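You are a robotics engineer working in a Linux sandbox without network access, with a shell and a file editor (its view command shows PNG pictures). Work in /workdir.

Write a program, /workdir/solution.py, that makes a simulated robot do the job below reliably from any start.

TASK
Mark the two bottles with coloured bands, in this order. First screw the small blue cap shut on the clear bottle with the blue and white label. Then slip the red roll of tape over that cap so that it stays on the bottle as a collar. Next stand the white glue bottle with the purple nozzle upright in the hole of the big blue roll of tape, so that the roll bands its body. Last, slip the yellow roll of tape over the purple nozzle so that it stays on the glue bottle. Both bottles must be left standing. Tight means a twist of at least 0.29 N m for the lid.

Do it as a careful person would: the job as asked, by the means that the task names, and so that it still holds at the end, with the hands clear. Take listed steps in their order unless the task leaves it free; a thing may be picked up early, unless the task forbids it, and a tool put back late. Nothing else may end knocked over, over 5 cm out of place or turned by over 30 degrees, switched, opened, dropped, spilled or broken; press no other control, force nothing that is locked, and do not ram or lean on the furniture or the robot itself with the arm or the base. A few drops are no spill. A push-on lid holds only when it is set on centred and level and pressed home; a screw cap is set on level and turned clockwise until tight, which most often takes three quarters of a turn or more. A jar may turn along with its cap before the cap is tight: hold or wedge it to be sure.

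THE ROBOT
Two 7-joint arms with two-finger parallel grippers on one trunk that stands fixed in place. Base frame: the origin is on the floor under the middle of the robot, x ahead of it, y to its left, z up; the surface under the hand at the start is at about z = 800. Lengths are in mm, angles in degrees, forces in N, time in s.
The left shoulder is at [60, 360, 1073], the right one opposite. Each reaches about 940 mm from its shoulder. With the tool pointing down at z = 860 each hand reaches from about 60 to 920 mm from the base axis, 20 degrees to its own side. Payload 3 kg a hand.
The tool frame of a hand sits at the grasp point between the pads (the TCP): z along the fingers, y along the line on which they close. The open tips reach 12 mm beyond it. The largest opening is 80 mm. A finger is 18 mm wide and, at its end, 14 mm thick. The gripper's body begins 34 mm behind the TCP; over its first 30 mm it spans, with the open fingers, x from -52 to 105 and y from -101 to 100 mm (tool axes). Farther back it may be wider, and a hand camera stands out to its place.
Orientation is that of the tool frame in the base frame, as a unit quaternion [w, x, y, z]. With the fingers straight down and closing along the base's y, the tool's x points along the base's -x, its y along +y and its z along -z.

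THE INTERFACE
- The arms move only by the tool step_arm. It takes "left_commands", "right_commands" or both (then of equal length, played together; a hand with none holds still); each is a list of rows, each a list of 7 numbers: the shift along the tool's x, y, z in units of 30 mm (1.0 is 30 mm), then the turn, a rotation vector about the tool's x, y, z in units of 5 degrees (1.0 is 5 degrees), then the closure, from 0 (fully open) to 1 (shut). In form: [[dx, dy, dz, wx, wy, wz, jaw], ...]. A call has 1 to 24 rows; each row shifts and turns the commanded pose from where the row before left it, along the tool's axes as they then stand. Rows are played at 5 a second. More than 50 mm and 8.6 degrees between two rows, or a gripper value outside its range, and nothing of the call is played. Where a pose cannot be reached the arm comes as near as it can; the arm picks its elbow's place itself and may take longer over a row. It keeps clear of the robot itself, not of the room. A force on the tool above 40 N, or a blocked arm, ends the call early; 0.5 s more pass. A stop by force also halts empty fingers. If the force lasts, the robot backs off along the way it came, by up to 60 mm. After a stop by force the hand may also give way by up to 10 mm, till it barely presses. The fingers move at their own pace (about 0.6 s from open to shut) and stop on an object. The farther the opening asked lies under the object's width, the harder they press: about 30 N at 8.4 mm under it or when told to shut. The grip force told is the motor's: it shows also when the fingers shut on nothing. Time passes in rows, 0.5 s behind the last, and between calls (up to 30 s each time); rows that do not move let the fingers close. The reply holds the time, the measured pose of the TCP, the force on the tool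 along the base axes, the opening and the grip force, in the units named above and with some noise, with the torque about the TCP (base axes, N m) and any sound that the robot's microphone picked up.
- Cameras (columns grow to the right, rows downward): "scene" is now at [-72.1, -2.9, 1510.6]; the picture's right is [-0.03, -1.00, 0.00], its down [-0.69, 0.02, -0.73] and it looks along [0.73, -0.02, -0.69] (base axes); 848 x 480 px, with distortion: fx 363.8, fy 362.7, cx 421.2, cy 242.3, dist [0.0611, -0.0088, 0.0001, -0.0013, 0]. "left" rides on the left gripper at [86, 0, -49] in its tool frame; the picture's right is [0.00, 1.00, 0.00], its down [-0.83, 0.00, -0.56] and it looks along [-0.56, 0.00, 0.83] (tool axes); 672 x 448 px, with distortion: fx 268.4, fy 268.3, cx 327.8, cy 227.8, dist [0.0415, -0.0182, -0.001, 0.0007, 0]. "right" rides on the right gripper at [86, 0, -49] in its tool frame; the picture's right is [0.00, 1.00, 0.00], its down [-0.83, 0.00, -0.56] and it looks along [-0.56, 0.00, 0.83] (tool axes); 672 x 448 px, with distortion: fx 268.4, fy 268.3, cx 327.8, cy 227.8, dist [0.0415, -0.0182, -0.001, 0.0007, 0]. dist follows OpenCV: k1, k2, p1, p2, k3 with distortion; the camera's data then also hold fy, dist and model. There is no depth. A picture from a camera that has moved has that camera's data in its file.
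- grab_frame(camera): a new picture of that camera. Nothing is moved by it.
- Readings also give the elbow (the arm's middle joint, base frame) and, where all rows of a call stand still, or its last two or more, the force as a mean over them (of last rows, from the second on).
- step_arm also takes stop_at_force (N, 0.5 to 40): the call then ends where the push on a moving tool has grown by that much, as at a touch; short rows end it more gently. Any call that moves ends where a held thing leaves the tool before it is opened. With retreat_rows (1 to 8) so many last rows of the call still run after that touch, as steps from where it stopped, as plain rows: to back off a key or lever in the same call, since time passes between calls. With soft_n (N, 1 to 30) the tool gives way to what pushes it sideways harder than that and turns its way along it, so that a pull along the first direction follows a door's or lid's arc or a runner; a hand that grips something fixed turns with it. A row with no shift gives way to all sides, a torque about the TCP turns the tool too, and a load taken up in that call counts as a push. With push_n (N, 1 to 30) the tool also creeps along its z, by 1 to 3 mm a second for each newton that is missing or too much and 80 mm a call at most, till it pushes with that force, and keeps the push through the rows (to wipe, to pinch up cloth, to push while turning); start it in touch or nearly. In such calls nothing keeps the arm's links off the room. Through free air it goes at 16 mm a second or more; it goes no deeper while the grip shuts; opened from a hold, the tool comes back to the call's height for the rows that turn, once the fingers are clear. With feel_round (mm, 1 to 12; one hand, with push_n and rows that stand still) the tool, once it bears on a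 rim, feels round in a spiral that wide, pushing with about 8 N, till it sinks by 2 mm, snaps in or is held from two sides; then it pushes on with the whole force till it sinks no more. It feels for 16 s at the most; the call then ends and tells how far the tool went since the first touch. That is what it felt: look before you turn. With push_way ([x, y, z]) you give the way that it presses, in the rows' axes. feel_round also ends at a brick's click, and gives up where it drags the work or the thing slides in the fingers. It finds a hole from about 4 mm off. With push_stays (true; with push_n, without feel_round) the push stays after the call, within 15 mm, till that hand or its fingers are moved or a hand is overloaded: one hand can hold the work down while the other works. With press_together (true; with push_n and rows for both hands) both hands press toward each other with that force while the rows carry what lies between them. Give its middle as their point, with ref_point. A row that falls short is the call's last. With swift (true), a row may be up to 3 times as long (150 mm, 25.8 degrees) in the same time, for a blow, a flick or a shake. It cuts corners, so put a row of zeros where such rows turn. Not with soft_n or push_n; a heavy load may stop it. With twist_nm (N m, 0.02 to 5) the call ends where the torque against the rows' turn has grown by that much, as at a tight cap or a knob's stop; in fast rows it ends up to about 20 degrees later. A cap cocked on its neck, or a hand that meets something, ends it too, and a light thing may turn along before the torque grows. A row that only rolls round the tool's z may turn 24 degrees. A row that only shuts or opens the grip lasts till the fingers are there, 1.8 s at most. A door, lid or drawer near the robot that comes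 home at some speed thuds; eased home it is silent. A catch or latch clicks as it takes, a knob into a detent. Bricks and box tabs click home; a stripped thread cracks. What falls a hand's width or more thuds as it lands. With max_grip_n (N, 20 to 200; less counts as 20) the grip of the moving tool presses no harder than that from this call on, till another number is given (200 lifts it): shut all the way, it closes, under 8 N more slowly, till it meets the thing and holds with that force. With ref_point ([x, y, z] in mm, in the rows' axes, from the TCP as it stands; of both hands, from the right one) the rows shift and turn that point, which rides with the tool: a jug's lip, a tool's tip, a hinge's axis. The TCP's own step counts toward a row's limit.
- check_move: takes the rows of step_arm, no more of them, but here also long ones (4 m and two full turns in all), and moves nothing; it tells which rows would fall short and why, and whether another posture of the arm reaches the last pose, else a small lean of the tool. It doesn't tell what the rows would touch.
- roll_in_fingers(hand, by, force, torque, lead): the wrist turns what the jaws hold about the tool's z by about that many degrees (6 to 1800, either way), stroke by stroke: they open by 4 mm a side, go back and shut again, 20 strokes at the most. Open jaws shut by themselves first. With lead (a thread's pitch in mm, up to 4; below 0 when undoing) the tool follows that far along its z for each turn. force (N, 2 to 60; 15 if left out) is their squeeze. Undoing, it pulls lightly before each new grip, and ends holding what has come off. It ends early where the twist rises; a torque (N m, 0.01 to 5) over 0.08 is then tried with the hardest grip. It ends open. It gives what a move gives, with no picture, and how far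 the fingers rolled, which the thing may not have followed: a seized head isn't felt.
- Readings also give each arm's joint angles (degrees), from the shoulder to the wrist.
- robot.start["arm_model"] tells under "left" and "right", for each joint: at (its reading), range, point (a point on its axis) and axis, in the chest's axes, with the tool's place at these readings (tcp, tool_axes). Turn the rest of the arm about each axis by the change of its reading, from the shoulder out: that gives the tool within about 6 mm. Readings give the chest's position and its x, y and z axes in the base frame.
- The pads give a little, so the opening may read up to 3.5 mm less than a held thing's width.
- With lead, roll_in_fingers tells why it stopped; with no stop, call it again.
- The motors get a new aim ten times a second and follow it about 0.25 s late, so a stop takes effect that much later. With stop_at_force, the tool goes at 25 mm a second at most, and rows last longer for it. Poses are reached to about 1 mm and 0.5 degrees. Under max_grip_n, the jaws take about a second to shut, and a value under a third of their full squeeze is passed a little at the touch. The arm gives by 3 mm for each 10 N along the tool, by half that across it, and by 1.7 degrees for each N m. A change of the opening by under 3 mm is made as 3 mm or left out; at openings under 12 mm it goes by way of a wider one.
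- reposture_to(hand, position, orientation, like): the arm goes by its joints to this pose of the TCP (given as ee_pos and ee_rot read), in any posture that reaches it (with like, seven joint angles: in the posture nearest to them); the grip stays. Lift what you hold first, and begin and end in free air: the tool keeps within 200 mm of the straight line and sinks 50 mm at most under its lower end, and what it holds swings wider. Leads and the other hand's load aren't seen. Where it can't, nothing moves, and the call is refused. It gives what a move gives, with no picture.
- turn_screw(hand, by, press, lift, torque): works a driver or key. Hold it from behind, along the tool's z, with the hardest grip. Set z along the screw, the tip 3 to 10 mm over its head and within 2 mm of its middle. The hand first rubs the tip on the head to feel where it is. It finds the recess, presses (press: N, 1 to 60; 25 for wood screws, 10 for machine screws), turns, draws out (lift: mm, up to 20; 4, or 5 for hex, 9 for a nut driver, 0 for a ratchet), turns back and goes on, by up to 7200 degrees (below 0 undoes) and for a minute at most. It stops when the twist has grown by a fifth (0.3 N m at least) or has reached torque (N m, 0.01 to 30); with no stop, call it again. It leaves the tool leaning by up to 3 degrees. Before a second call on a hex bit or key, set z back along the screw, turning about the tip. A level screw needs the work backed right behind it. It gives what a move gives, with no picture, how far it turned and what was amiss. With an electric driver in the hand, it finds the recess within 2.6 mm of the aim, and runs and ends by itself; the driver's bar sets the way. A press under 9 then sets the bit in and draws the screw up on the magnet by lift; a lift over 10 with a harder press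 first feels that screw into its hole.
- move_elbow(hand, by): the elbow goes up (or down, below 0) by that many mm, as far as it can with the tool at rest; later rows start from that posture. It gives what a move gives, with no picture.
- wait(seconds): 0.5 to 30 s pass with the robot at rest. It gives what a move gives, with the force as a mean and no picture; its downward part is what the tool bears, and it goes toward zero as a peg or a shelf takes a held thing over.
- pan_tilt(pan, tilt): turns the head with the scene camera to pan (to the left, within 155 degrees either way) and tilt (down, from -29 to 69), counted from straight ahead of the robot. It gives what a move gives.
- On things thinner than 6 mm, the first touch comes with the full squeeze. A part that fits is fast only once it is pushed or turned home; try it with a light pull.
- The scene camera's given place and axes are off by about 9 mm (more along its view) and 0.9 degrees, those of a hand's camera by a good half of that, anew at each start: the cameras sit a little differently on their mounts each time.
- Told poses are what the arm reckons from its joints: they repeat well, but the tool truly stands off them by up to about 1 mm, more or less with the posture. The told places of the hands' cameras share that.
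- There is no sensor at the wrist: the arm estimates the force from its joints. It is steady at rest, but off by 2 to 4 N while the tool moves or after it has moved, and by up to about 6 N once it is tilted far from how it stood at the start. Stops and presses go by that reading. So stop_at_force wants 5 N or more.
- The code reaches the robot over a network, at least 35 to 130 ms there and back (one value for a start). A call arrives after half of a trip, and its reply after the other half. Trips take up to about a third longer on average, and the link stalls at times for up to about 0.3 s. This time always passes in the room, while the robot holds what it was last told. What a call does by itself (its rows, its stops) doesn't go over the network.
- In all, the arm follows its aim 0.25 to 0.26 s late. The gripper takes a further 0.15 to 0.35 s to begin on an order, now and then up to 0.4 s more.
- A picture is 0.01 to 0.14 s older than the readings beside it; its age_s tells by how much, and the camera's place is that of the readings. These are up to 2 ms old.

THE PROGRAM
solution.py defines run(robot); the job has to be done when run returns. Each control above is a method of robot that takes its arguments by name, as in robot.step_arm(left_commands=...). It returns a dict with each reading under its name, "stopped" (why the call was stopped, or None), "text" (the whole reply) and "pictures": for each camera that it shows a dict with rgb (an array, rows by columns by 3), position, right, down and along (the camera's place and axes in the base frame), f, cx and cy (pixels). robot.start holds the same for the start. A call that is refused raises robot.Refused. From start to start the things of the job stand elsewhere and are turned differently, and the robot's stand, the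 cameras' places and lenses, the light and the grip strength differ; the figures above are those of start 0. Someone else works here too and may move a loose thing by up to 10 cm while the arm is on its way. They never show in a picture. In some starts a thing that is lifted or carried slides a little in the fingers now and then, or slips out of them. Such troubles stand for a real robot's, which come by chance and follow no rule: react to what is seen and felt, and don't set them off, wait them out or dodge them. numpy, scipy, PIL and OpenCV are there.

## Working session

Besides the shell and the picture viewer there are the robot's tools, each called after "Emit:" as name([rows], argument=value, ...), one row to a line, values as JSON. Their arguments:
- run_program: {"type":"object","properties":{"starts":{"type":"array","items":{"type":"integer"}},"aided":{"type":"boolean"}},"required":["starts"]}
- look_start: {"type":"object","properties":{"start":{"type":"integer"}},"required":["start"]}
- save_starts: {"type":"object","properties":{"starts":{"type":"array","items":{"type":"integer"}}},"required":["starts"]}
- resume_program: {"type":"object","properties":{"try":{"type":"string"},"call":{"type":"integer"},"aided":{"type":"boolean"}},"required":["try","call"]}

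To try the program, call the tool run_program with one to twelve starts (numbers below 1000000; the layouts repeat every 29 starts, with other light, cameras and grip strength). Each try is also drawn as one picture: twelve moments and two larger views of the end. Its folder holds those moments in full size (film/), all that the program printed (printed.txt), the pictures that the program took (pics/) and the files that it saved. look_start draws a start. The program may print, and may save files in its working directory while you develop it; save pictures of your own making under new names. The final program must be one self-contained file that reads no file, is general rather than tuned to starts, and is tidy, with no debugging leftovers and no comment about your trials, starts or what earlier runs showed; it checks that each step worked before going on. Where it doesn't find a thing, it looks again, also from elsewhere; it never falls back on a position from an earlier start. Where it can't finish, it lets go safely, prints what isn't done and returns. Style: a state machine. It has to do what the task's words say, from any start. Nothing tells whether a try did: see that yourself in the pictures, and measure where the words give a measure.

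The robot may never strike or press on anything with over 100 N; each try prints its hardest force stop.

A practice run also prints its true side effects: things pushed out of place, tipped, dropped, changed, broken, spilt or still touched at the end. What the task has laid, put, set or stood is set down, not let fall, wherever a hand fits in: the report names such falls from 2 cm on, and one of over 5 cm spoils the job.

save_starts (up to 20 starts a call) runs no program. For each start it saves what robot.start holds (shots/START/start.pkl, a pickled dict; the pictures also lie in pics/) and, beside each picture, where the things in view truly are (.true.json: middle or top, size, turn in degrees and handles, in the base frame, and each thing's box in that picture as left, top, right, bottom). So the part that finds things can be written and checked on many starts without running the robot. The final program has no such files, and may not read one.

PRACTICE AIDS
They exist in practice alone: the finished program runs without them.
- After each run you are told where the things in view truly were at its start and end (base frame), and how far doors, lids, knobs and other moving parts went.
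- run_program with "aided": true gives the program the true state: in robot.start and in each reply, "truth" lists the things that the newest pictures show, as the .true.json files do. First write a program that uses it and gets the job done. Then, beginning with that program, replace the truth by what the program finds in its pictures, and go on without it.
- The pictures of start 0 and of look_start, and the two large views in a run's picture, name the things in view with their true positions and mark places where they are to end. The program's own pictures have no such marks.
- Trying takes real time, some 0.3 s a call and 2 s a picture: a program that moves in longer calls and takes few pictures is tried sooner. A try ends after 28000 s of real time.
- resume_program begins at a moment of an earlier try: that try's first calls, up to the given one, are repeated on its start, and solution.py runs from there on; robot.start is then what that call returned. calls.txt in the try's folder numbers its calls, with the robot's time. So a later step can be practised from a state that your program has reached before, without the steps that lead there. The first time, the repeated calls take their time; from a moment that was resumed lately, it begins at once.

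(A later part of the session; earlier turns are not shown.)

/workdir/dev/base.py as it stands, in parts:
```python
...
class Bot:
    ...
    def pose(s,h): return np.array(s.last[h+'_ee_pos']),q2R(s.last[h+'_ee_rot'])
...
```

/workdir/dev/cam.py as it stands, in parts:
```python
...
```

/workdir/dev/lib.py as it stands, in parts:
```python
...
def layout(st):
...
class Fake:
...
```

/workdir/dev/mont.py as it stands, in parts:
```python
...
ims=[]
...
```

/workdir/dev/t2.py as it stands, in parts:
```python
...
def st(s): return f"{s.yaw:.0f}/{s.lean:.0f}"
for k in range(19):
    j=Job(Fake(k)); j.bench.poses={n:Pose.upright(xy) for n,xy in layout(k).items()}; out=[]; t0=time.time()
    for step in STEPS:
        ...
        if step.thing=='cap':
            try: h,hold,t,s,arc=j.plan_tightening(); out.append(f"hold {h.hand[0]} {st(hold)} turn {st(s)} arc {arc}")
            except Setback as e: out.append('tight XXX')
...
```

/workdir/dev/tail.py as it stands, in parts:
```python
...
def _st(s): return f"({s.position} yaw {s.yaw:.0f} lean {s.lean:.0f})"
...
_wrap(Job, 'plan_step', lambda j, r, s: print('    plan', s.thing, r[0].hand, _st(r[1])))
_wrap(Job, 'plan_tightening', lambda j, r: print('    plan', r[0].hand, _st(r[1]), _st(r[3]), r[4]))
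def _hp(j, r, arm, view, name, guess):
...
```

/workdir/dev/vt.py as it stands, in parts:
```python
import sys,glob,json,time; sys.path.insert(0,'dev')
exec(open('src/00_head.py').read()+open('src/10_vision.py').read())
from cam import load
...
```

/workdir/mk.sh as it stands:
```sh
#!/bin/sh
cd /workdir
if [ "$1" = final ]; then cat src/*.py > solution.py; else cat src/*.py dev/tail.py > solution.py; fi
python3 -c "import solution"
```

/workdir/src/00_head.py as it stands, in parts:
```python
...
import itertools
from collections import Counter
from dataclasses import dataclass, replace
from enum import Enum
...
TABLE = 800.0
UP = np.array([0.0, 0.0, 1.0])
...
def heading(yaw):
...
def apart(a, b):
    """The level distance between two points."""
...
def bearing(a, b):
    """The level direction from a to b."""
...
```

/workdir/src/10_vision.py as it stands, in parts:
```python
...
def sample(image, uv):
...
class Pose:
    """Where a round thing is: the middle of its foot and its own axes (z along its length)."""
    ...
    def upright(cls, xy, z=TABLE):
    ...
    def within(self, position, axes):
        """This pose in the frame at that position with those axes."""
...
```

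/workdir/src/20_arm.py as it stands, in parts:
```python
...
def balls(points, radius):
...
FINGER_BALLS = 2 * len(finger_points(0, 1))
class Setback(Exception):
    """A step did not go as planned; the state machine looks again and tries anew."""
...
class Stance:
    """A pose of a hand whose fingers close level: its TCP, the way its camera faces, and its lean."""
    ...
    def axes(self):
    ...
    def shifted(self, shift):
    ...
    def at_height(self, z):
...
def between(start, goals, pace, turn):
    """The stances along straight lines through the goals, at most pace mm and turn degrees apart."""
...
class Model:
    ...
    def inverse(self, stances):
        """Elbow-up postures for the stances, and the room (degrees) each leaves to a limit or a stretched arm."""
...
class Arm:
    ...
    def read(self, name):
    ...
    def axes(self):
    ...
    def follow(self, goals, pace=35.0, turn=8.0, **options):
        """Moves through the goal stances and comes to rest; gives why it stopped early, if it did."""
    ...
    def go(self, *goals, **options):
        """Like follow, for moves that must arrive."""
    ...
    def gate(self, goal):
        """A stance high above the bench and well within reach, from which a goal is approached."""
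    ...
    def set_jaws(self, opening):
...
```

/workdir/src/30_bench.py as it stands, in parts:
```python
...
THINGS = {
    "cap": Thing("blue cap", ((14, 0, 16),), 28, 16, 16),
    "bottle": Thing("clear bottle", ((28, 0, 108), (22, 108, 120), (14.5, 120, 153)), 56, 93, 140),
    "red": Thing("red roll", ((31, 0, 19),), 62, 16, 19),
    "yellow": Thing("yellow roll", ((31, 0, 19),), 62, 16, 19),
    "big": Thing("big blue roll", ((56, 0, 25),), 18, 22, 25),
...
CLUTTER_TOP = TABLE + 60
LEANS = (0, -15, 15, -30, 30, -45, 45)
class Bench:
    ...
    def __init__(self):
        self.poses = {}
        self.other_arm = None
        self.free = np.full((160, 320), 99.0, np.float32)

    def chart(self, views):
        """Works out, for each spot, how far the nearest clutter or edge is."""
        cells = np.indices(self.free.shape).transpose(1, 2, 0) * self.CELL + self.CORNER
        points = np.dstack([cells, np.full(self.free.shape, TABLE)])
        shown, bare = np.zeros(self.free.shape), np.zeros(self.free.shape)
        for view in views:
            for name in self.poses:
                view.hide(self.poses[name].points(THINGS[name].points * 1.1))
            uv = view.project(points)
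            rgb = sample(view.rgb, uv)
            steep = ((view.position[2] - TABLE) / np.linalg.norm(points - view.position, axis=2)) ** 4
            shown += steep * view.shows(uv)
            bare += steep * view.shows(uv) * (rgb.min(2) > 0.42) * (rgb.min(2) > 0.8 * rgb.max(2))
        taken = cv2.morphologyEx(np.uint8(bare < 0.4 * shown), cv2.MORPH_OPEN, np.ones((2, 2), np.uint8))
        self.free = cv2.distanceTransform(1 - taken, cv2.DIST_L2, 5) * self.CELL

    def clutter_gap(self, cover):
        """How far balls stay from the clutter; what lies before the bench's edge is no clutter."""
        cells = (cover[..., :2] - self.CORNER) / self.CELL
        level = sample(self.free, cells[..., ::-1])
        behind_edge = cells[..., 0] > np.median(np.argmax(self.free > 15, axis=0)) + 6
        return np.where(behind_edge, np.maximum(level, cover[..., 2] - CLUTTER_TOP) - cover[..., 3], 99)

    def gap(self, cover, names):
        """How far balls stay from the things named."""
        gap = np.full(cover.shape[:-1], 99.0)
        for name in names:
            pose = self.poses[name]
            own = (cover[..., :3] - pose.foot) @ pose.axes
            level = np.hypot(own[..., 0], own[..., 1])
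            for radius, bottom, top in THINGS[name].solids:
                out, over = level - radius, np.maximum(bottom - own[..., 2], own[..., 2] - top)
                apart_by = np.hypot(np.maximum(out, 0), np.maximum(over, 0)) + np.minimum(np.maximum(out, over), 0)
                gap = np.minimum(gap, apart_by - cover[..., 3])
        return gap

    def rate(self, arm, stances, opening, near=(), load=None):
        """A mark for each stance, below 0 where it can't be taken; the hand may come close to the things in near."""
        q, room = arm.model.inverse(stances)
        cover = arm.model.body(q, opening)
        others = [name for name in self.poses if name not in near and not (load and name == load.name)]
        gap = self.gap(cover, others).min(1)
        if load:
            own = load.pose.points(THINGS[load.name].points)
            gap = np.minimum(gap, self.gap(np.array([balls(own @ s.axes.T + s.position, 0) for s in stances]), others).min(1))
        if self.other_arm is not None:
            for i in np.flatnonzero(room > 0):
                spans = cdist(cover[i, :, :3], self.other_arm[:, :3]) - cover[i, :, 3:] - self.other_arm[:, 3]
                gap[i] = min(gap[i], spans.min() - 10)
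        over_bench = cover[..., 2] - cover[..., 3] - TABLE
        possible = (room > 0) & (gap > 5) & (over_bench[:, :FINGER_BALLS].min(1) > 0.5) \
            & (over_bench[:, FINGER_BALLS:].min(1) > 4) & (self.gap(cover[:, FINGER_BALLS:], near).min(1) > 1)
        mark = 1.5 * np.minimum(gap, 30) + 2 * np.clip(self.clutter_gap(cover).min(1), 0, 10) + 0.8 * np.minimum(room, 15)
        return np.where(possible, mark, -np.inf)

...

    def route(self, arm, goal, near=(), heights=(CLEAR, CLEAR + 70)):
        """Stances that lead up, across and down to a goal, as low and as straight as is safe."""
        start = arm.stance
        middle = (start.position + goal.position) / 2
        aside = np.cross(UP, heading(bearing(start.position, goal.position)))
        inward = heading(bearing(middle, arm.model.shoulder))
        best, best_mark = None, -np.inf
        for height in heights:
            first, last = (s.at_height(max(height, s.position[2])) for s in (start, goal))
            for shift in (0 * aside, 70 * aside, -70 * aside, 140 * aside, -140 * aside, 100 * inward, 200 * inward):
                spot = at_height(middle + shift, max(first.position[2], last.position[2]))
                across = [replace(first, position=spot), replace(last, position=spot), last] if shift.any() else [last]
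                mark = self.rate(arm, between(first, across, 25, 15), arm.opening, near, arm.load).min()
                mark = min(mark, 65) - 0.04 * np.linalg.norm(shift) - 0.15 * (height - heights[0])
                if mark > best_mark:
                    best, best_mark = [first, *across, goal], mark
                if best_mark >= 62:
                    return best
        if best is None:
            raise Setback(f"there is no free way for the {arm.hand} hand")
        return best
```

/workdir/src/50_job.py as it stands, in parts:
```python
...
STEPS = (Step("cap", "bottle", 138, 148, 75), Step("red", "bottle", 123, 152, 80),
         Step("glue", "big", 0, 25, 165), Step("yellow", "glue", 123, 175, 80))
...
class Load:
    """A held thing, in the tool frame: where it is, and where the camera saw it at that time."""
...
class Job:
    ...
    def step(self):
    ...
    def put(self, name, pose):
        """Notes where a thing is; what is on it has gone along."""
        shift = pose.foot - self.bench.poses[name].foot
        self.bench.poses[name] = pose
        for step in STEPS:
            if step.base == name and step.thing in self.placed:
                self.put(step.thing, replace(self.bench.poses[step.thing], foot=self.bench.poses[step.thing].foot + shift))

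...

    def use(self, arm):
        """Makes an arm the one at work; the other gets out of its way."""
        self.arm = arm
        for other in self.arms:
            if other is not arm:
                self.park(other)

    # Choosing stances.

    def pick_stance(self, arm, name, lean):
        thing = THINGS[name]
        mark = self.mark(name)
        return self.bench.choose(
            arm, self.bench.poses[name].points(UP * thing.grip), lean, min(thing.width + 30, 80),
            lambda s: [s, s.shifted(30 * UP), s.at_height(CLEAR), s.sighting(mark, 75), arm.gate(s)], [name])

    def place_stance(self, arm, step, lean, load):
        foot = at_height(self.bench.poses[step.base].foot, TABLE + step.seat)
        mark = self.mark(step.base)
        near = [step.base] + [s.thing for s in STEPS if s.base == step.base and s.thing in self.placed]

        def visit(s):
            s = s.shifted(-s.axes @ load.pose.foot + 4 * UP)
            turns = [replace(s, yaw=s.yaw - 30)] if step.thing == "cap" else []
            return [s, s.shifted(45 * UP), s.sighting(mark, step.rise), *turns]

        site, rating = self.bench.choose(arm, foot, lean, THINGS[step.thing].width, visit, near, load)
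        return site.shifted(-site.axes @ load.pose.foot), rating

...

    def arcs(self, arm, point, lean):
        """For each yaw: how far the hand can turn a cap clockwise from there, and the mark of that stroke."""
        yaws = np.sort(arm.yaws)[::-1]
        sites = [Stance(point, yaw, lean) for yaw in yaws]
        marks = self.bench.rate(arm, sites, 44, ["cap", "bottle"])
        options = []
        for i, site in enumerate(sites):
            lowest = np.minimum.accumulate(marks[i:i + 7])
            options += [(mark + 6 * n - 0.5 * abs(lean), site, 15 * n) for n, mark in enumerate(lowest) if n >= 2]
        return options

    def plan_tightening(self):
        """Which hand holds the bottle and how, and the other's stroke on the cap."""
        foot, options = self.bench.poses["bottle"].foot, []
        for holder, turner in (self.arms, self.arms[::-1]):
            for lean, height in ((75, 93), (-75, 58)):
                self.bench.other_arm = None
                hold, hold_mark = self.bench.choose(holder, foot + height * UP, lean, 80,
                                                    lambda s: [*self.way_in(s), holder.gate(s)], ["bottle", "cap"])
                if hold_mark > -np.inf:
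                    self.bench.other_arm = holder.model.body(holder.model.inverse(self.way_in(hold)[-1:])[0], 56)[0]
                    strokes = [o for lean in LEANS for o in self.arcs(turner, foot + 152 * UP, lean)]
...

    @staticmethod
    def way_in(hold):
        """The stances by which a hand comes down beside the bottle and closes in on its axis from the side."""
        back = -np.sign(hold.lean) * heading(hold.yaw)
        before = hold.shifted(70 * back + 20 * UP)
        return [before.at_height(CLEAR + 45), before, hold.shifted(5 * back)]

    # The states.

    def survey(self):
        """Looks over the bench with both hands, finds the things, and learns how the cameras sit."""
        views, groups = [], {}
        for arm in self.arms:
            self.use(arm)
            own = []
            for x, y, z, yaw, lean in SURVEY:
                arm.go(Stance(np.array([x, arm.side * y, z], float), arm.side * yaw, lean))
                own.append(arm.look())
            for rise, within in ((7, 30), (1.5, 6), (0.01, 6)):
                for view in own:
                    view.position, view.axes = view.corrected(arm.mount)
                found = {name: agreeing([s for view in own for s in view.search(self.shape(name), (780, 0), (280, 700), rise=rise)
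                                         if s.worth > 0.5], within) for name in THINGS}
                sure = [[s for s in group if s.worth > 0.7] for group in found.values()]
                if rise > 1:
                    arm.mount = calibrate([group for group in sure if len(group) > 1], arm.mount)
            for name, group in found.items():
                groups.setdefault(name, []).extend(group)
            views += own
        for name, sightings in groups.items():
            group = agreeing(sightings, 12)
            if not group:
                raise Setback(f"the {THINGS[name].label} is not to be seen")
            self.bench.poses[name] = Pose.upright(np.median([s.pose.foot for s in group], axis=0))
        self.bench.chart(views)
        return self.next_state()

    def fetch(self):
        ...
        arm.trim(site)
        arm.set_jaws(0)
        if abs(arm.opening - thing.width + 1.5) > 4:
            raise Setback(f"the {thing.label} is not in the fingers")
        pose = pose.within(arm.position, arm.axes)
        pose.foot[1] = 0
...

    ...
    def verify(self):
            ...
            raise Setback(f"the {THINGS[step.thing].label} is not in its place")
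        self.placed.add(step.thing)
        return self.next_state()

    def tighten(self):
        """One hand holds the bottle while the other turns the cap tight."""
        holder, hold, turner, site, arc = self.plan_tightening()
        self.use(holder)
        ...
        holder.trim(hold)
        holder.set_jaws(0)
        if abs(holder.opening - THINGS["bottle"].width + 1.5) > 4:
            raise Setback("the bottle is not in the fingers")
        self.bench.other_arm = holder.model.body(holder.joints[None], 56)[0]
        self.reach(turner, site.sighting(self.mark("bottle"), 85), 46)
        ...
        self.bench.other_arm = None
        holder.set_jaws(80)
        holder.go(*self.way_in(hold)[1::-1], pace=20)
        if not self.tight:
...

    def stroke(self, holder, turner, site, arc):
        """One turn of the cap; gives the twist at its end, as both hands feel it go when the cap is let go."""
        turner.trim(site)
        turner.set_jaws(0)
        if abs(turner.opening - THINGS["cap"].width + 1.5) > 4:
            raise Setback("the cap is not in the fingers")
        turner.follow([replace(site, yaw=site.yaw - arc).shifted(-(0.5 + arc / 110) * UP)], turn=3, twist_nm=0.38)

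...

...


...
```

```bash
cd /workdir && cat > dev/t3.py <<'EOF'
from lib import *
j=Job(Fake(2)); a=j.arms[0]
for z in (816,952):
  for lean in (0,15,30,45,-15,-30,-45,75):
    row=[]
    for dy in (0,-30,-60,-90,30,60,90):
        S=[Stance(at_height(a.model.shoulder+d*heading(-20),z),-20+dy+(0 if lean>=0 else -180 if dy>=0 else -180+2*-dy*0),lean) for d in range(600,1000,10)]
        q,room=a.model.inverse(S); ok=room>0
        row.append(600+10*np.flatnonzero(ok).max() if ok.any() else 0)
    print(z,lean,row)
j.bench.poses={n:Pose.upright(xy) for n,xy in layout(2).items()}
j.bench.poses['cap']=Pose.upright(j.bench.poses['bottle'].foot,938)
foot=j.bench.poses['bottle'].foot
for holder,turner in (j.arms,j.arms[::-1]):
  for lean,h in((75,93),(-75,58)):
    print(holder.hand,lean,[(int(y),j.bench.rate(holder,j.way_in(Stance(foot+h*UP,y,lean))+[holder.gate(Stance(foot+h*UP,y,lean))],80,['bottle','cap']).round()) for y in holder.yaws if holder.model.inverse([Stance(foot+h*UP,y,lean)])[1]>0])
  for lean in LEANS:
    print('  turner',lean,j.bench.rate(turner,[Stance(foot+152*UP,y,lean) for y in turner.yaws],44,['bottle','cap']).round())
EOF
python3 dev/t3.py
```

```text
816 0 [np.int64(790), np.int64(790), np.int64(790), np.int64(790), np.int64(790), np.int64(790), np.int64(790)]
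816 15 [np.int64(840), np.int64(830), np.int64(820), np.int64(790), np.int64(830), np.int64(820), np.int64(790)]
816 30 [np.int64(880), np.int64(870), np.int64(830), np.int64(780), np.int64(860), np.int64(830), np.int64(780)]
816 45 [np.int64(890), np.int64(880), np.int64(840), np.int64(770), np.int64(880), np.int64(840), 0]
816 -15 [np.int64(840), 0, 0, 0, np.int64(830), np.int64(820), np.int64(790)]
816 -30 [np.int64(880), 0, 0, 0, np.int64(860), np.int64(830), np.int64(780)]
816 -45 [np.int64(890), 0, 0, 0, np.int64(880), np.int64(840), np.int64(770)]
816 75 [0, 0, np.int64(840), np.int64(740), 0, 0, 0]
952 0 [np.int64(790), np.int64(790), np.int64(790), np.int64(790), np.int64(790), np.int64(790), np.int64(790)]
952 15 [np.int64(840), np.int64(840), np.int64(820), np.int64(790), np.int64(840), np.int64(820), np.int64(790)]
952 30 [np.int64(890), np.int64(870), np.int64(840), np.int64(780), np.int64(870), np.int64(840), np.int64(780)]
952 45 [np.int64(910), np.int64(900), np.int64(850), np.int64(780), np.int64(900), np.int64(850), np.int64(780)]
952 -15 [np.int64(840), 0, 0, 0, np.int64(840), np.int64(820), np.int64(790)]
952 -30 [np.int64(890), 0, 0, 0, np.int64(870), np.int64(840), np.int64(780)]
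952 -45 [np.int64(910), 0, 0, 0, np.int64(900), np.int64(850), np.int64(780)]
952 75 [np.int64(910), np.int64(920), np.int64(860), np.int64(760), np.int64(920), np.int64(860), 0]
left 75 [(-90, array([77., 77., 77., 77.])), (-75, array([77., 77., 77., 77.])), (-60, array([77., 77., 71., 77.])), (-45, array([-inf, -inf,  67.,  77.])), (0, array([-inf,  66.,  66., -inf]))]
left -75 [(-165, array([77., 77., 75., 77.])), (-150, array([77., 77., 77., 77.])), (-135, array([77., 47., 53., 77.])), (90, array([77., 77., 77., 77.])), (105, array([77., 77., 77., 77.]))]
  turner 0 [-inf -inf -inf -inf -inf -inf -inf -inf -inf -inf -inf -inf -inf -inf -inf -inf -inf -inf -inf -inf -inf -inf]
  turner -15 [ 75.  74.  72.  66. -inf -inf -inf -inf -inf -inf -inf -inf -inf -inf -inf -inf -inf -inf -inf -inf -inf -inf]
  turner 15 [-inf -inf -inf -inf -inf -inf -inf -inf -inf -inf  71.  74.  75.  74.  72.  66. -inf -inf -inf -inf -inf -inf]
  turner -30 [ 77.  77.  77.  77.  73. -inf -inf -inf -inf -inf -inf -inf -inf -inf -inf -inf -inf -inf -inf -inf  71. -inf]
  turner 30 [-inf -inf -inf -inf -inf -inf -inf -inf  71.  77.  77.  77.  77.  77.  77.  77.  73. -inf -inf -inf -inf -inf]
  turner -45 [ 77.  77.  77.  77.  77. -inf -inf -inf -inf -inf -inf -inf -inf -inf -inf -inf -inf -inf -inf -inf  77.  73.]
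  turner 45 [-inf -inf -inf -inf -inf -inf -inf -inf  77.  77.  77.  77.  77.  77.  77.  77.  77. -inf -inf -inf -inf -inf]
right 75 [(90, array([ 77., -inf, -inf,  77.])), (75, array([ 77., -inf, -inf,  77.])), (60, array([ 77., -inf, -inf,  77.])), (45, array([-inf, -inf,  65.,  77.])), (0, array([-inf, -inf,  66., -inf]))]
right -75 [(165, array([77., 77., 77., 77.])), (150, array([77., 77., 77., 77.])), (-90, array([ 77., -inf, -inf,  77.])), (-105, array([ 77., -inf, -inf,  77.]))]
  turner 0 [-inf -inf -inf -inf -inf -inf -inf -inf -inf -inf -inf -inf -inf -inf -inf -inf -inf -inf -inf -inf -inf -inf]
  turner -15 [ 77.  77.  77.  77.  77.  74. -inf -inf -inf -inf -inf -inf -inf -inf -inf -inf -inf -inf -inf  67.  68. -inf]
  turner 15 [-inf -inf -inf -inf -inf -inf -inf  67.  75.  77.  77.  77.  77.  77.  77.  77.  77.  74. -inf -inf -inf -inf]
  turner -30 [ 76.  77.  77.  77.  77.  77.  66. -inf -inf -inf -inf -inf -inf -inf -inf -inf -inf -inf -inf  70.  76.  66.]
  turner 30 [-inf -inf -inf -inf -inf -inf -inf  70.  77.  77.  77.  77.  77.  77.  77.  77.  77.  77.  66. -inf -inf -inf]
  turner -45 [ 72.  77.  77.  77.  77.  77. -inf -inf -inf -inf -inf -inf -inf -inf -inf -inf -inf -inf -inf  70.  77.  77.]
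  turner 45 [-inf -inf -inf -inf -inf -inf -inf  70.  77.  77.  77.  77.  77.  77.  77.  77.  77.  77. -inf -inf -inf -inf]
```

```bash
cd /workdir && python3 - <<'EOF'
s=open('src/30_bench.py').read()
a=s.index('    def rate('); b=s.index('    def route(')
s=s[:a]+'''    def supposing(self, other_arm=None, **poses):
        """The bench as it would be with things elsewhere, or with the other arm over it."""
        bench = copy(self)
        bench.poses, bench.other_arm = {**self.poses, **poses}, other_arm
        return bench

    def spots(self, name, around, within):
        """Free spots for a thing on the bare bench, the nearest to a point first."""
        ticks = np.arange(-within, within + 1, 40.0)
        points = np.array([at_height(around, TABLE) + [x, y, 0] for x in ticks for y in ticks if np.hypot(x, y) <= within])
        cover = balls(points + 10 * UP, THINGS[name].radius)[None]
        roomy = (self.bare(cover)[0] > THINGS[name].radius + 20) & (self.gap(cover, set(self.poses) - {name})[0] > 35)
        return sorted(points[roomy], key=lambda point: apart(point, around))

    def rate(self, arm, stances, opening, near=(), load=None):
        """A mark for each stance, -inf where it can't be taken; the hand may come close to the things in near."""
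        marks = np.full(len(stances), -np.inf)
        q, room = arm.model.inverse(stances)
        reached = np.flatnonzero(room > 0)
        if not len(reached):
            return marks
        cover = arm.model.body(q[reached], opening)
        near = set(near) - {load and load.name}
        others = set(self.poses) - near - {load and load.name}
        gap = self.gap(cover, others).min(1)
        if load:
            own = load.pose.points(THINGS[load.name].points)
            held = np.array([balls(own @ stances[i].axes.T + stances[i].position, 0) for i in reached])
            gap = np.minimum(gap, self.gap(held, others).min(1))
        if self.other_arm is not None:
            spans = [(cdist(own[:, :3], self.other_arm[:, :3]) - own[:, 3:] - self.other_arm[:, 3]).min() for own in cover]
            gap = np.minimum(gap, np.array(spans) - 5)
        over_bench = cover[..., 2] - cover[..., 3] - TABLE
        possible = (gap > 5) & (over_bench[:, :FINGER_BALLS].min(1) > 0.5) & (over_bench[:, FINGER_BALLS:].min(1) > 4) \\
            & (self.gap(cover[:, FINGER_BALLS:], near).min(1) > 1)
        mark = 1.5 * np.minimum(gap, 30) + 2 * np.clip(self.clutter_gap(cover).min(1), 0, 10) \\
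            + 0.8 * np.minimum(room[reached], 15)
        marks[reached[possible]] = mark[possible]
        return marks

    def rate_yaws(self, arm, point, lean, opening, visit, near=(), load=None):
        """The stances at a point with their marks; visit gives the stances that have to go with one."""
        sites = [Stance(point, yaw, lean) for yaw in arm.yaws]
        marks = self.rate(arm, [s for site in sites for s in visit(site)], opening, near, load).reshape(len(sites), -1)
        return sites, marks.min(1) - 0.03 * np.abs(arm.yaws - bearing(arm.model.shoulder, point) + arm.side * 30)

    def choose(self, *arguments):
        """The best of those stances, and its mark."""
        sites, marks = self.rate_yaws(*arguments)
        return sites[np.argmax(marks)], marks.max()

'''+s[b:]
a=s.index('    def clutter_gap('); b=s.index('    def gap(')
s=s[:a]+'''    def bare(self, points):
        """The width of the bare bench round points."""
        return sample(self.free, ((points[..., :2] - self.CORNER) / self.CELL)[..., ::-1])

    def clutter_gap(self, cover):
        """How far balls stay from the clutter; what lies before the bench's edge is no clutter."""
        gap = np.maximum(self.bare(cover), cover[..., 2] - CLUTTER_TOP) - cover[..., 3]
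        return np.where(cover[..., 0] > self.edge + 30, gap, 99)

'''+s[b:]
s=s.replace("        self.other_arm = None\n","        self.other_arm = None\n        self.edge = 0.0\n")
s=s.replace("* self.CELL\n\n    def bare","* self.CELL\n        self.edge = self.CORNER[0] + self.CELL * np.median(np.argmax(self.free > 15, axis=0))\n\n    def bare")
open('src/30_bench.py','w').write(s)
s=open('src/00_head.py').read()
s=s.replace("from collections import Counter\n","from copy import copy\n")
open('src/00_head.py','w').write(s)

s=open('src/50_job.py').read()
a=s.index('    def arcs('); b=s.index('    @staticmethod\n    def way_in')
s=s[:a]+'''    @staticmethod
    def best_stroke(bench, arm):
        """The mark, the first stance and the arc of the best clockwise stroke on the cap."""
        point, strokes = bench.poses["bottle"].foot + 152 * UP, []
        for lean in (0, 15, 30, -15):
            sites = [Stance(point, yaw, lean) for yaw in np.sort(arm.yaws)[::-1]]
            marks = bench.rate(arm, sites, 44, ["bottle"])
            for i, site in enumerate(sites):
                lowest = np.minimum.accumulate(marks[i:i + 7])
                strokes += [(lowest[n] + 6 * n - 0.4 * abs(lean), site, 15 * n) for n in range(3, len(lowest))]
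        return max(strokes, key=lambda stroke: stroke[0])

    def plan_tightening(self):
        """Which hand holds the bottle and how, where it brings it, and the other hand's stroke on the cap."""
        foot, best = self.bench.poses["bottle"].foot, (-np.inf,)
        for holder, turner in (self.arms, self.arms[::-1]):
            sites, marks = self.bench.rate_yaws(holder, foot + THINGS["bottle"].grip * UP, 75, 80,
                                                lambda s: [*self.way_in(s), holder.gate(s)], ["bottle"])
            for hold, hold_mark in [(sites[i], marks[i]) for i in np.argsort(-marks)[:3] if marks[i] > -np.inf]:
                grip = self.way_in(hold)[-1]
                load = Load("bottle", Pose.upright(foot).within(grip.position, grip.axes), None)
                for spot in [foot] + [s for s in self.bench.spots("bottle", foot, 200) if apart(s, turner.model.shoulder) < 830]:
                    mark = hold_mark - 20 * (spot is not foot) - 0.15 * apart(spot, foot)
                    if mark + 77 + 95 < best[0] + 10:
                        break
                    way = between(grip, [grip.shifted(spot - foot)], 25, 1)
                    mark += self.bench.rate(holder, way, 56, (), load).min()
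                    if mark + 95 > best[0] + 10 and mark > -np.inf:
                        body = holder.model.body(holder.model.inverse(way[-1:])[0], 56)[0]
                        stroke_mark, site, arc = self.best_stroke(self.bench.supposing(body, bottle=Pose.upright(spot)), turner)
                        best = max(best, (mark + stroke_mark, holder, hold, spot - foot, turner, site, arc), key=lambda o: o[0])
        if best[0] == -np.inf:
            raise Setback("the two hands cannot both reach the bottle")
        return best[1:]

'''+s[b:]
s=s.replace('["cap", "bottle"]','["bottle"]')
s=s.replace('''        self.placed.add(step.thing)
''','''        self.placed.add(step.thing)
        if step.thing == "cap":
            del self.bench.poses["cap"]
''')
s=s.replace("if step.base == name and step.thing in self.placed:","if step.base == name and step.thing in self.placed and step.thing in self.bench.poses:")
s=s.replace("near = [step.base] + [s.thing for s in STEPS if s.base == step.base and s.thing in self.placed]","near = [step.base]")
s=s.replace("self.bench.rate(arm, stroke, 52, [\"bottle\"])","self.bench.rate(arm, stroke, 52, [\"bottle\"], arm.load)")
s=s.replace("holder, hold, turner, site, arc = self.plan_tightening()","holder, hold, shift, turner, site, arc = self.plan_tightening()")
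s=s.replace('''        holder.set_jaws(0)
        if abs(holder.opening - THINGS["bottle"].width + 1.5) > 4:
            raise Setback("the bottle is not in the fingers")
''','''        self.grip(holder, "bottle")
        if shift.any():
            self.move_bottle(holder, shift)
            self.grip(holder, "bottle")
''')
s=s.replace('''        holder.set_jaws(80)
        holder.go(*self.way_in(hold)''','''        if shift.any():
            self.move_bottle(holder, -shift)
        holder.set_jaws(80)
        holder.go(*self.way_in(hold)''')
s=s.replace('''        turner.set_jaws(0)
        if abs(turner.opening - THINGS["cap"].width + 1.5) > 4:
            raise Setback("the cap is not in the fingers")
''','''        self.grip(turner, "cap")
''')
s=s.replace('''        arm.set_jaws(0)
        if abs(arm.opening - thing.width + 1.5) > 4:
            raise Setback(f"the {thing.label} is not in the fingers")
''','''        self.grip(arm, name)
''')
s=s.replace('''    # Choosing stances.
''','''    @staticmethod
    def grip(arm, name):
        arm.set_jaws(0)
        if abs(arm.opening - THINGS[name].width + 1.5) > 4:
            raise Setback(f"the {THINGS[name].label} is not in the fingers")

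    # Choosing stances.
''')
s=s.replace('''    def stroke(self, holder''','''    def move_bottle(self, arm, shift):
        """Carries the held bottle just over the bench, sets it down and lets it stand free."""
        start = arm.stance
        arm.go(start.shifted(4 * UP), start.shifted(shift + 4 * UP), pace=8)
        arm.follow([start.shifted(shift)], pace=2, stop_at_force=6)
        arm.set_jaws(70)
        arm.go(start.shifted(shift))
        self.put("bottle", Pose.upright(self.bench.poses["bottle"].foot + shift))

    def stroke(self, holder''')
open('src/50_job.py','w').write(s)
s=open('dev/t2.py').read()
s=s.replace("h,hold,t,s,arc=j.plan_tightening(); out.append(f\"hold {h.hand[0]} {st(hold)}","del j.bench.poses['cap']; h,hold,sh,t,s,arc=j.plan_tightening(); out.append(f\"hold {h.hand[0]} {st(hold)} {sh[:2]}")
s=s.replace("out=[]; t0","j.bench.free[:int((min(p[0] for p in layout(k).values())-60-400)/5)]=0; j.bench.free=cv2.distanceTransform(np.uint8(j.bench.free>0),cv2.DIST_L2,5)*5; j.bench.edge=min(p[0] for p in layout(k).values())-45; out=[]; t0")
open('dev/t2.py','w').write(s)
s=open('dev/tail.py').read()
s=s.replace("_st(r[1]), _st(r[3]), r[4]))","_st(r[1]), r[2], _st(r[4]), r[5]))")
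open('dev/tail.py','w').write(s)
EOF
./mk.sh; python3 dev/t2.py
```

```text
0 cap l 45/0 | tight XXX | red l -15/30 | glue l -60/45 | yellow XXX 3.9
1 cap l -75/0 | hold l -75/75 [0. 0.] turn 135/0 arc 60 | red l -30/0 | glue r 45/15 | yellow r 15/-15 4.2
2 cap l -45/15 | hold l -75/75 [-40. -40.] turn 135/0 arc 60 | red l -15/15 | glue r 45/15 | yellow r 30/15 8.1
3 cap l -45/15 | tight XXX | red l 60/-15 | glue r 60/15 | yellow r 30/15 3.6
4 cap l -45/0 | hold l -75/75 [0. 0.] turn 135/0 arc 60 | red l -30/0 | glue r 30/15 | yellow r 120/-15 3.7
5 cap l 30/0 | hold l -75/75 [0. 0.] turn 135/0 arc 60 | red l -30/0 | glue r 45/0 | yellow r 30/0 3.7
6 cap l 30/-15 | hold l -60/75 [0. 0.] turn 150/0 arc 60 | red l -30/0 | glue r 45/15 | yellow r 30/15 3.4
7 cap l -60/0 | hold l -75/75 [0. 0.] turn 135/0 arc 60 | red l -15/0 | glue r 45/0 | yellow r 30/0 3.9
8 cap l 75/-45 | hold r 90/75 [0. 0.] turn -60/0 arc 60 | red l -30/0 | glue r 45/45 | yellow r 135/-45 4.7
9 cap l -45/15 | hold l -75/75 [-80. -40.] turn 135/0 arc 60 | red l -75/15 | glue r 45/15 | yellow r 15/15 4.4
10 cap l 60/0 | hold l -105/75 [0. 0.] turn 105/0 arc 60 | red l -30/0 | glue r 45/0 | yellow r 15/0 3.4
11 cap l -45/15 | hold l -90/75 [0. 0.] turn 105/15 arc 45 | red l -30/0 | glue r 45/15 | yellow r 15/15 5.9
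12 cap l -60/0 | hold l -75/75 [0. 0.] turn 135/0 arc 60 | red l -15/0 | glue r 180/-15 | yellow r 75/0 3.6
13 cap l -165/-30 | hold l -60/75 [-120.  -40.] turn 150/0 arc 60 | red l -150/-30 | glue r 45/30 | yellow r 60/-30 5.6
14 cap l -30/15 | hold l -60/75 [-160.  -40.] turn 150/0 arc 60 | red l -30/0 | glue r 45/15 | yellow r 120/-15 4.7
15 cap l -45/15 | hold l -75/75 [-120.  -80.] turn 135/0 arc 60 | red l -30/0 | glue r 30/30 | yellow r 30/-15 4.4
16 cap l -75/0 | hold l -75/75 [0. 0.] turn 135/0 arc 60 | red l -15/0 | glue r 45/0 | yellow r 30/0 3.4
17 cap l -45/-15 | tight XXX | red l -45/-15 | glue r 45/15 | yellow r 30/-15 3.5
18 cap l -165/-30 | hold l -75/75 [-120.  -80.] turn 135/0 arc 60 | red l -60/-30 | glue r 180/-30 | yellow r 30/0 4.7
```

Emit:
run_program(starts=[5,7], aided=true)

```text
start 5: the program ran to its end; ended at 84 s after 49 calls; force stops 0; side effects: alcohol/cap is still touched; picture: runs/010_start5/film.png
truly, at the start (base frame, mm): alcohol bottle middle [634.0, 96.0, 874.0], turned -16.0 degrees; insulating tape middle [651.0, 407.0, 809.0], turned -145.0 degrees; glue bottle middle [641.0, -233.0, 887.0], turned 98.0 degrees; masking tape middle [755.0, -58.0, 812.0], turned -73.0 degrees; insulating tape middle [749.0, -399.0, 809.0], turned 85.0 degrees; lid middle [670.0, 200.0, 808.0], turned -90.0 degrees
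truly, at the end (base frame, mm): alcohol bottle middle [634.0, 96.0, 874.0], turned -16.0 degrees; insulating tape middle [651.0, 407.0, 809.0], turned -145.0 degrees; glue bottle middle [641.0, -233.0, 887.0], turned 98.0 degrees; masking tape middle [755.0, -58.0, 812.0], turned -73.0 degrees; insulating tape middle [749.0, -399.0, 809.0], turned 85.0 degrees; lid middle [634.0, 96.0, 956.0], turned 180.0 degrees; flight battery middle [885.0, 100.0, 814.0], turned -90.0 degrees; red lead of the blue battery middle [896.0, 25.0, 804.0]; blue battery plug middle [885.0, -28.0, 804.0], turned 0.0 degrees; black lead of the blue battery middle [906.0, 25.0, 803.0]; arming switch middle [879.0, 320.0, 840.0], slid to 0.0 (shut 0.0, open 10.0); pitch stick middle [923.0, 317.0, 851.0], turned to 0.0 degrees (shut -26.0, open 26.0); radio transmitter middle [919.0, 360.0, 818.0], turned -90.0 degrees; radio power switch middle [927.0, 365.0, 840.0], slid to 0.0 (shut 0.0, open 10.0); throttle stick middle [914.0, 403.0, 849.0], turned to -26.0 degrees (shut -26.0, open 26.0); thin bamboo skewer middle [999.0, -104.0, 809.0], turned 131.0 degrees
truly, parts that move: arming switch slides from 0 (shut) to 10 (open) mm: 0 at the start, 0 to 0 on the way, 0 at the end; beeper switch slides from 0 (shut) to 10 (open) mm: 0 at the start, 0 to 0 on the way, 0 at the end; pitch stick turns from -26 (shut) to 26 (open) degrees: 0 at the start, 0 to 0 on the way, 0 at the end; throttle stick turns from -26 (shut) to 26 (open) degrees: -26 at the start, -26 to -26 on the way, -26 at the end; radio power switch slides from 0 (shut) to 10 (open) mm: 0 at the start, 0 to 0 on the way, 0 at the end; flight camera turns from 0 (shut) to 50 (open) degrees: 17 at the start, 17 to 17 on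 the way, 17 at the end; tail tricopter motor turns from 0 (shut) to 360 (open) degrees: -0 at the start, -0 to -0 on the way, -0 at the end; right tricopter motor turns from 0 (shut) to 360 (open) degrees: -0 at the start, -0 to -0 on the way, -0 at the end
#0 t=0 SURVEY
      #4 TRUE red [651. 407. 809.] -> [1000.  500.  809.] tilt 0
      #5 TRUE red [1000.  500.  809.] -> [651. 407. 809.] tilt 0
    {'cap': '[-0.8 -1. ]', 'bottle': '[-0.5  0. ]', 'red': '[-0.4 -0.6]', 'yellow': '[-0.5 -1.2]', 'big': '[-0.4 -0.3]', 'glue': '[-0.7 -0.1]'} [array([-1.2, -7.7,  4.6, -0.1, -0.8,  0.2]), array([  3.6,   0.5, -15.3,   0.3,   0.3,  -0.2])]
#27 t=45 FETCH
    plan cap left ([669.2 199.  816. ] yaw 30 lean 0)
    #32 locate cap off 0.4 err [-1.  -0.7]
    #34 locate cap off 1.4 err [0.1 0.3]
    #40 held cap seen-guess [ 2.   0.7 -1.9] tilt 0.5 grip 39.7 w 26.6
      #41 held cap true-believed [-0.1 -0.7  0.3] tilt 0 w 26.6
      #42 held cap true-believed [-0.1 -0.7  0.3] tilt 0 w 26.6
    #42 held cap seen-guess [ 0.5 -0.   0.2] tilt 0.5 grip 38.9 w 26.6
#42 t=72 PLACE
      #43 held cap true-believed [-0.8  0.9  0.5] tilt 0 w 26.6
      #44 held cap true-believed [-0.9  0.7  0.3] tilt 0 w 26.6
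      #45 held cap true-believed [-0.9  0.7  0.3] tilt 0 w 26.6
    #45 held cap seen-guess [ 0.9  0.2 -0.6] tilt 0.3 grip 39.1 w 26.6
    #45 locate bottle off 0.5 err [-0.  -0.2]
      #46 held cap true-believed [-0.8  1.1  0.1] tilt 1 w 26.6
      #47 held cap true-believed [-0.7  1.2  0.1] tilt 0 w 26.6
      #48 held cap true-believed [-0.7  1.2  0.1] tilt 0 w 26.6
    #48 held cap seen-guess [-1.4  0.1 -0.4] tilt 2.9 grip 39.3 w 26.6
      #49 held cap true-believed [-0.4  0.3  0.6] tilt 1 w 26.6
      #49 stopped: stopped in row 5 (left hand): the force on the tool changed by as much as was asked; the c
PLACE: the blue cap did not go home (9.4 mm)
END 83.5 49 set() False

start 7: the program ran to its end; ended at 87 s after 51 calls; force stops 0; side effects: alcohol/cap is still touched; picture: runs/010_start7/film.png
truly, at the start (base frame, mm): alcohol bottle middle [681.0, 52.0, 874.0], turned 77.0 degrees; insulating tape middle [738.0, 504.0, 809.0], turned 32.0 degrees; glue bottle middle [630.0, -227.0, 887.0], turned 76.0 degrees; masking tape middle [634.0, -76.0, 812.0], turned 122.0 degrees; insulating tape middle [780.0, -282.0, 809.0], turned 66.0 degrees; lid middle [670.0, 200.0, 808.0], turned -90.0 degrees; arming switch middle [879.0, 320.0, 840.0], slid to 0.0 (shut 0.0, open 10.0); pitch stick middle [923.0, 317.0, 851.0], turned to 0.0 degrees (shut -26.0, open 26.0); beeper switch middle [879.0, 410.0, 840.0], slid to 0.0 (shut 0.0, open 10.0)
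truly, at the end (base frame, mm): alcohol bottle middle [681.0, 52.0, 874.0], turned 77.0 degrees; insulating tape middle [738.0, 504.0, 809.0], turned 32.0 degrees; glue bottle middle [630.0, -227.0, 887.0], turned 76.0 degrees; masking tape middle [634.0, -76.0, 812.0], turned 122.0 degrees; insulating tape middle [780.0, -282.0, 809.0], turned 66.0 degrees; lid middle [681.0, 51.0, 956.0], turned -90.0 degrees; flight battery middle [885.0, 100.0, 814.0], turned -90.0 degrees; red lead of the blue battery middle [896.0, 25.0, 804.0]; blue battery plug middle [885.0, -28.0, 804.0], turned 0.0 degrees; black lead of the blue battery middle [906.0, 25.0, 803.0]; pitch stick middle [923.0, 317.0, 851.0], turned to 0.0 degrees (shut -26.0, open 26.0); thin bamboo skewer middle [999.0, -104.0, 809.0], turned 131.0 degrees; front left propeller middle [1059.0, 7.0, 835.0], turned -90.0 degrees; front left motor middle [1059.0, 7.0, 827.0], turned to -0.0 degrees (shut 0.0, open 360.0); flight camera middle [1068.0, 107.0, 842.0], turned to 17.0 degrees (shut 0.0, open 50.0); radio transmitter middle [919.0, 360.0, 818.0], turned -90.0 degrees
truly, parts that move: arming switch slides from 0 (shut) to 10 (open) mm: 0 at the start, 0 to 0 on the way, 0 at the end; pitch stick turns from -26 (shut) to 26 (open) degrees: 0 at the start, 0 to 0 on the way, 0 at the end; beeper switch slides from 0 (shut) to 10 (open) mm: 0 at the start, 0 to 0 on the way, 0 at the end; throttle stick turns from -26 (shut) to 26 (open) degrees: -26 at the start, -26 to -26 on the way, -26 at the end; radio power switch slides from 0 (shut) to 10 (open) mm: 0 at the start, 0 to 0 on the way, 0 at the end; flight camera turns from 0 (shut) to 50 (open) degrees: 17 at the start, 17 to 17 on the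 way, 17 at the end; tail tricopter motor turns from 0 (shut) to 360 (open) degrees: -0 at the start, -0 to -0 on the way, -0 at the end; right tricopter motor turns from 0 (shut) to 360 (open) degrees: -0 at the start, -0 to -0 on the way, -0 at the end
#0 t=0 SURVEY
      #4 TRUE red [738. 504. 809.] -> [1000.  500.  809.] tilt 0
      #5 TRUE red [1000.  500.  809.] -> [738. 504. 809.] tilt 0
    {'cap': '[0.8 0.8]', 'bottle': '[ 0.8 -0.3]', 'red': '[1.1 0.6]', 'yellow': '[ 0.5 -0.6]', 'big': '[ 0.3 -0. ]', 'glue': '[0.  0.2]'} [array([ 0.5,  6.3,  7.1,  0.3, -0.2,  0.6]), array([-2.4, -3.2,  2.5,  0.3,  0.5, -0.4])]
#27 t=47 FETCH
    plan cap left ([670.8 200.8 816. ] yaw -60 lean 0)
    #32 locate cap off 0.5 err [0.4 0.8]
    #34 locate cap off 0.3 err [0.6 0.6]
    #42 held cap seen-guess [ 3.2  1.  -1.7] tilt 1.4 grip 35.1 w 26.6
      #43 held cap true-believed [-1.  -1.1 -0.4] tilt 1 w 26.6
      #44 held cap true-believed [-1.  -1.1 -0.4] tilt 1 w 26.6
    #44 held cap seen-guess [ 1.7 -0.6 -1. ] tilt 0.8 grip 34.6 w 26.6
#44 t=76 PLACE
      #45 held cap true-believed [-1.2 -0.8  0.1] tilt 1 w 26.6
      #46 held cap true-believed [-1.2 -0.8  0.1] tilt 1 w 26.6
    #46 held cap seen-guess [ 1.3 -0.3 -1. ] tilt 0.9 grip 35.1 w 26.6
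    #46 locate bottle off 0.1 err [ 0.8 -0.3]
      #47 held cap true-believed [-0.8 -1.1  0.2] tilt 0 w 26.6
      #48 held cap true-believed [-0.5 -0.8 -0. ] tilt 1 w 26.6
      #49 held cap true-believed [-0.6 -0.7 -0. ] tilt 1 w 26.6
      #50 held cap true-believed [-0.6 -0.7 -0. ] tilt 1 w 26.6
    #50 held cap seen-guess [ 1.1 -0.5 -1. ] tilt 0.7 grip 35.0 w 26.6
      #51 held cap true-believed [-0.9 -0.9  0.2] tilt 0 w 26.6
      #51 stopped: stopped in row 5 (left hand): the force on the tool changed by as much as was asked; the c
PLACE: the blue cap did not go home (9.8 mm)
END 86.5 51 set() False
```

```bash
cd /workdir; grep -n "stop\|push_n\|feel" runs/004_start6/solution.py | head -20; head -c 2500 runs/004_start6/printed.txt; ls runs/010_start5/pics/*.png | tail -8
```

```text
31:            if r['stopped']: print('STOP',r['stopped']); break
37:        print(h,'grip',r[h+'_gripper_width'],r[h+'_grip_force'],r['stopped']); return r
57:    r=b.move('left',[*bot[:2],950],R,step=3,stop_at_force=5); extra(r); tr(b.look('left'),'lid','alcohol bottle')
58:    r=b.call('step_arm',left_commands=[[0,0,0,0,0,0,1]]*5,push_n=8); extra(r); tr(r,'lid','alcohol bottle')
60:        r=b.call('step_arm',left_commands=[[0,0,0,0,0,3,1]]*3,push_n=8,twist_nm=0.4); extra(r); tr(r,'lid','alcohol bottle')
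left to [ 670.  250. 1000.] at [670.3 250.1 999.6] F [0.7, -0.4, -0.8] q [7.8, 16.2, 2.6, 107.9, -1.2, 55.8, 101.2] t 3.0
left to [670. 250. 850.] at [669.  249.3 850.4] F [0.4, 0.7, 0.0] q [8.3, 29.6, 2.0, 111.9, -1.0, 38.6, 100.7] t 4.6
left to [670. 250. 816.] at [670.5 249.6 815.8] F [0.4, 0.3, 0.0] q [8.6, 33.8, 1.6, 111.0, -1.0, 35.3, 100.7] t 6.1
left grip 26.6 26.1 None
left to [670. 250. 990.] at [669.1 250.8 989.7] F [0.2, 0.6, -0.1] q [9.3, 16.7, 0.9, 108.7, -0.4, 54.7, 100.4] t 9.6
   T {'name': 'lid', 'centre': [669.0, 250.0, 982.0], 'size': [28.0, 28.0, 16.0], 'yaw': -90.0, 'tilt': 0, 'foot_top_z': [974.0, 991.0]}
left to [655. 141. 990.] at [656.1 140.8 990.8] F [1.1, 0.5, 1.2] q [7.2, 19.9, 14.3, 104.7, -5.6, 56.1, 24.5] t 12.8
left to [655. 141. 972.] at [655.  141.4 972.3] F [0.4, -0.5, 1.0] q [5.0, 21.2, 16.5, 106.0, -7.1, 53.7, 24.5] t 13.6
   T {'name': 'lid', 'centre': [655.0, 141.0, 964.0], 'size': [28.0, 28.0, 16.0], 'yaw': 180.0, 'tilt': 0, 'foot_top_z': [956.0, 972.0]}
STOP stopped in row 8 (left hand): the force on the tool changed by as much as was asked; the commanded pose now lies on the row's line, as far along as the tool got
left to [655. 141. 950.] at [655.1 140.6 954.3] F [0.0, -0.1, -0.7] q [5.6, 22.7, 16.0, 106.5, -8.1, 52.0, 25.3] t 16.1
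    ['time_s: 16.1', 'left_ee_pos: [655.1, 140.6, 954.3]', 'left_force: [0.0, -0.1, -0.7]', 'left_ft_torque: [0.09, -0.06, 0.11]', 'left_gripper_width: 26.6', 'left_grip_force: 25.8', 'left_joint angles: [5.6, 22.7, 16.0, 106.5, -8.1, 52.0, 25.3]', "left joints allow a turn about the tool's z of: [260.0, -100.0]", "stopped in row 8 (left hand): the force on the tool changed by as much as was asked; the commanded pose now lies on the row's line, as far along as the tool got"]
   T {'name': 'alcohol bottle', 'centre': [655.0, 140.0, 874.0], 'size': [56.0, 56.0, 148.0], 'yaw': 108.0, 'tilt': 0, 'foot_top_z': [800.0, 948.0]}
   T {'name': 'lid', 'centre': [655.0, 140.0, 947.0], 'size': [28.0, 28.0, 16.0], 'yaw': 180.0, 'tilt': 0, 'foot_top_z': [938.0, 955.0]}
    ['time_s: 17.8', 'left_ee_pos: [655.4, 140.7, 954.2]', 'left_force: [-1.6, -0.7, 8.6]', 'left_mean force: [-1.5, -0.59, 7.59]', 'left_ft_torque: [0.08, 0.07, 0.13]', 'left_gripper_width: 26.6', 'left_grip_force: 26.1', 'left_joint angles: [5.6, 22.8, 16.0, 106.4, -8.1, 52.0, 25.3]', "left joints allow a turn about the tool's z of: [260.0, -100.0]"]
   T {'name': 'alcohol bottle', 'centre': [655.0, 140.0, 874.0], 'size': [56.0, 56.runs/010_start5/pics/032_right.png
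runs/010_start5/pics/034_right.png
runs/010_start5/pics/041_left.png
runs/010_start5/pics/043_left.png
runs/010_start5/pics/051_left.png
runs/010_start5/pics/053_left.png
runs/010_start5/pics/057_left.png
runs/010_start5/pics/060_left.png
```

```bash
cd /workdir && python3 dev/mont.py v/a.png 3 0.95 $(ls runs/010_start5/pics/*.png | tail -6)
```

```text
(no output)
```

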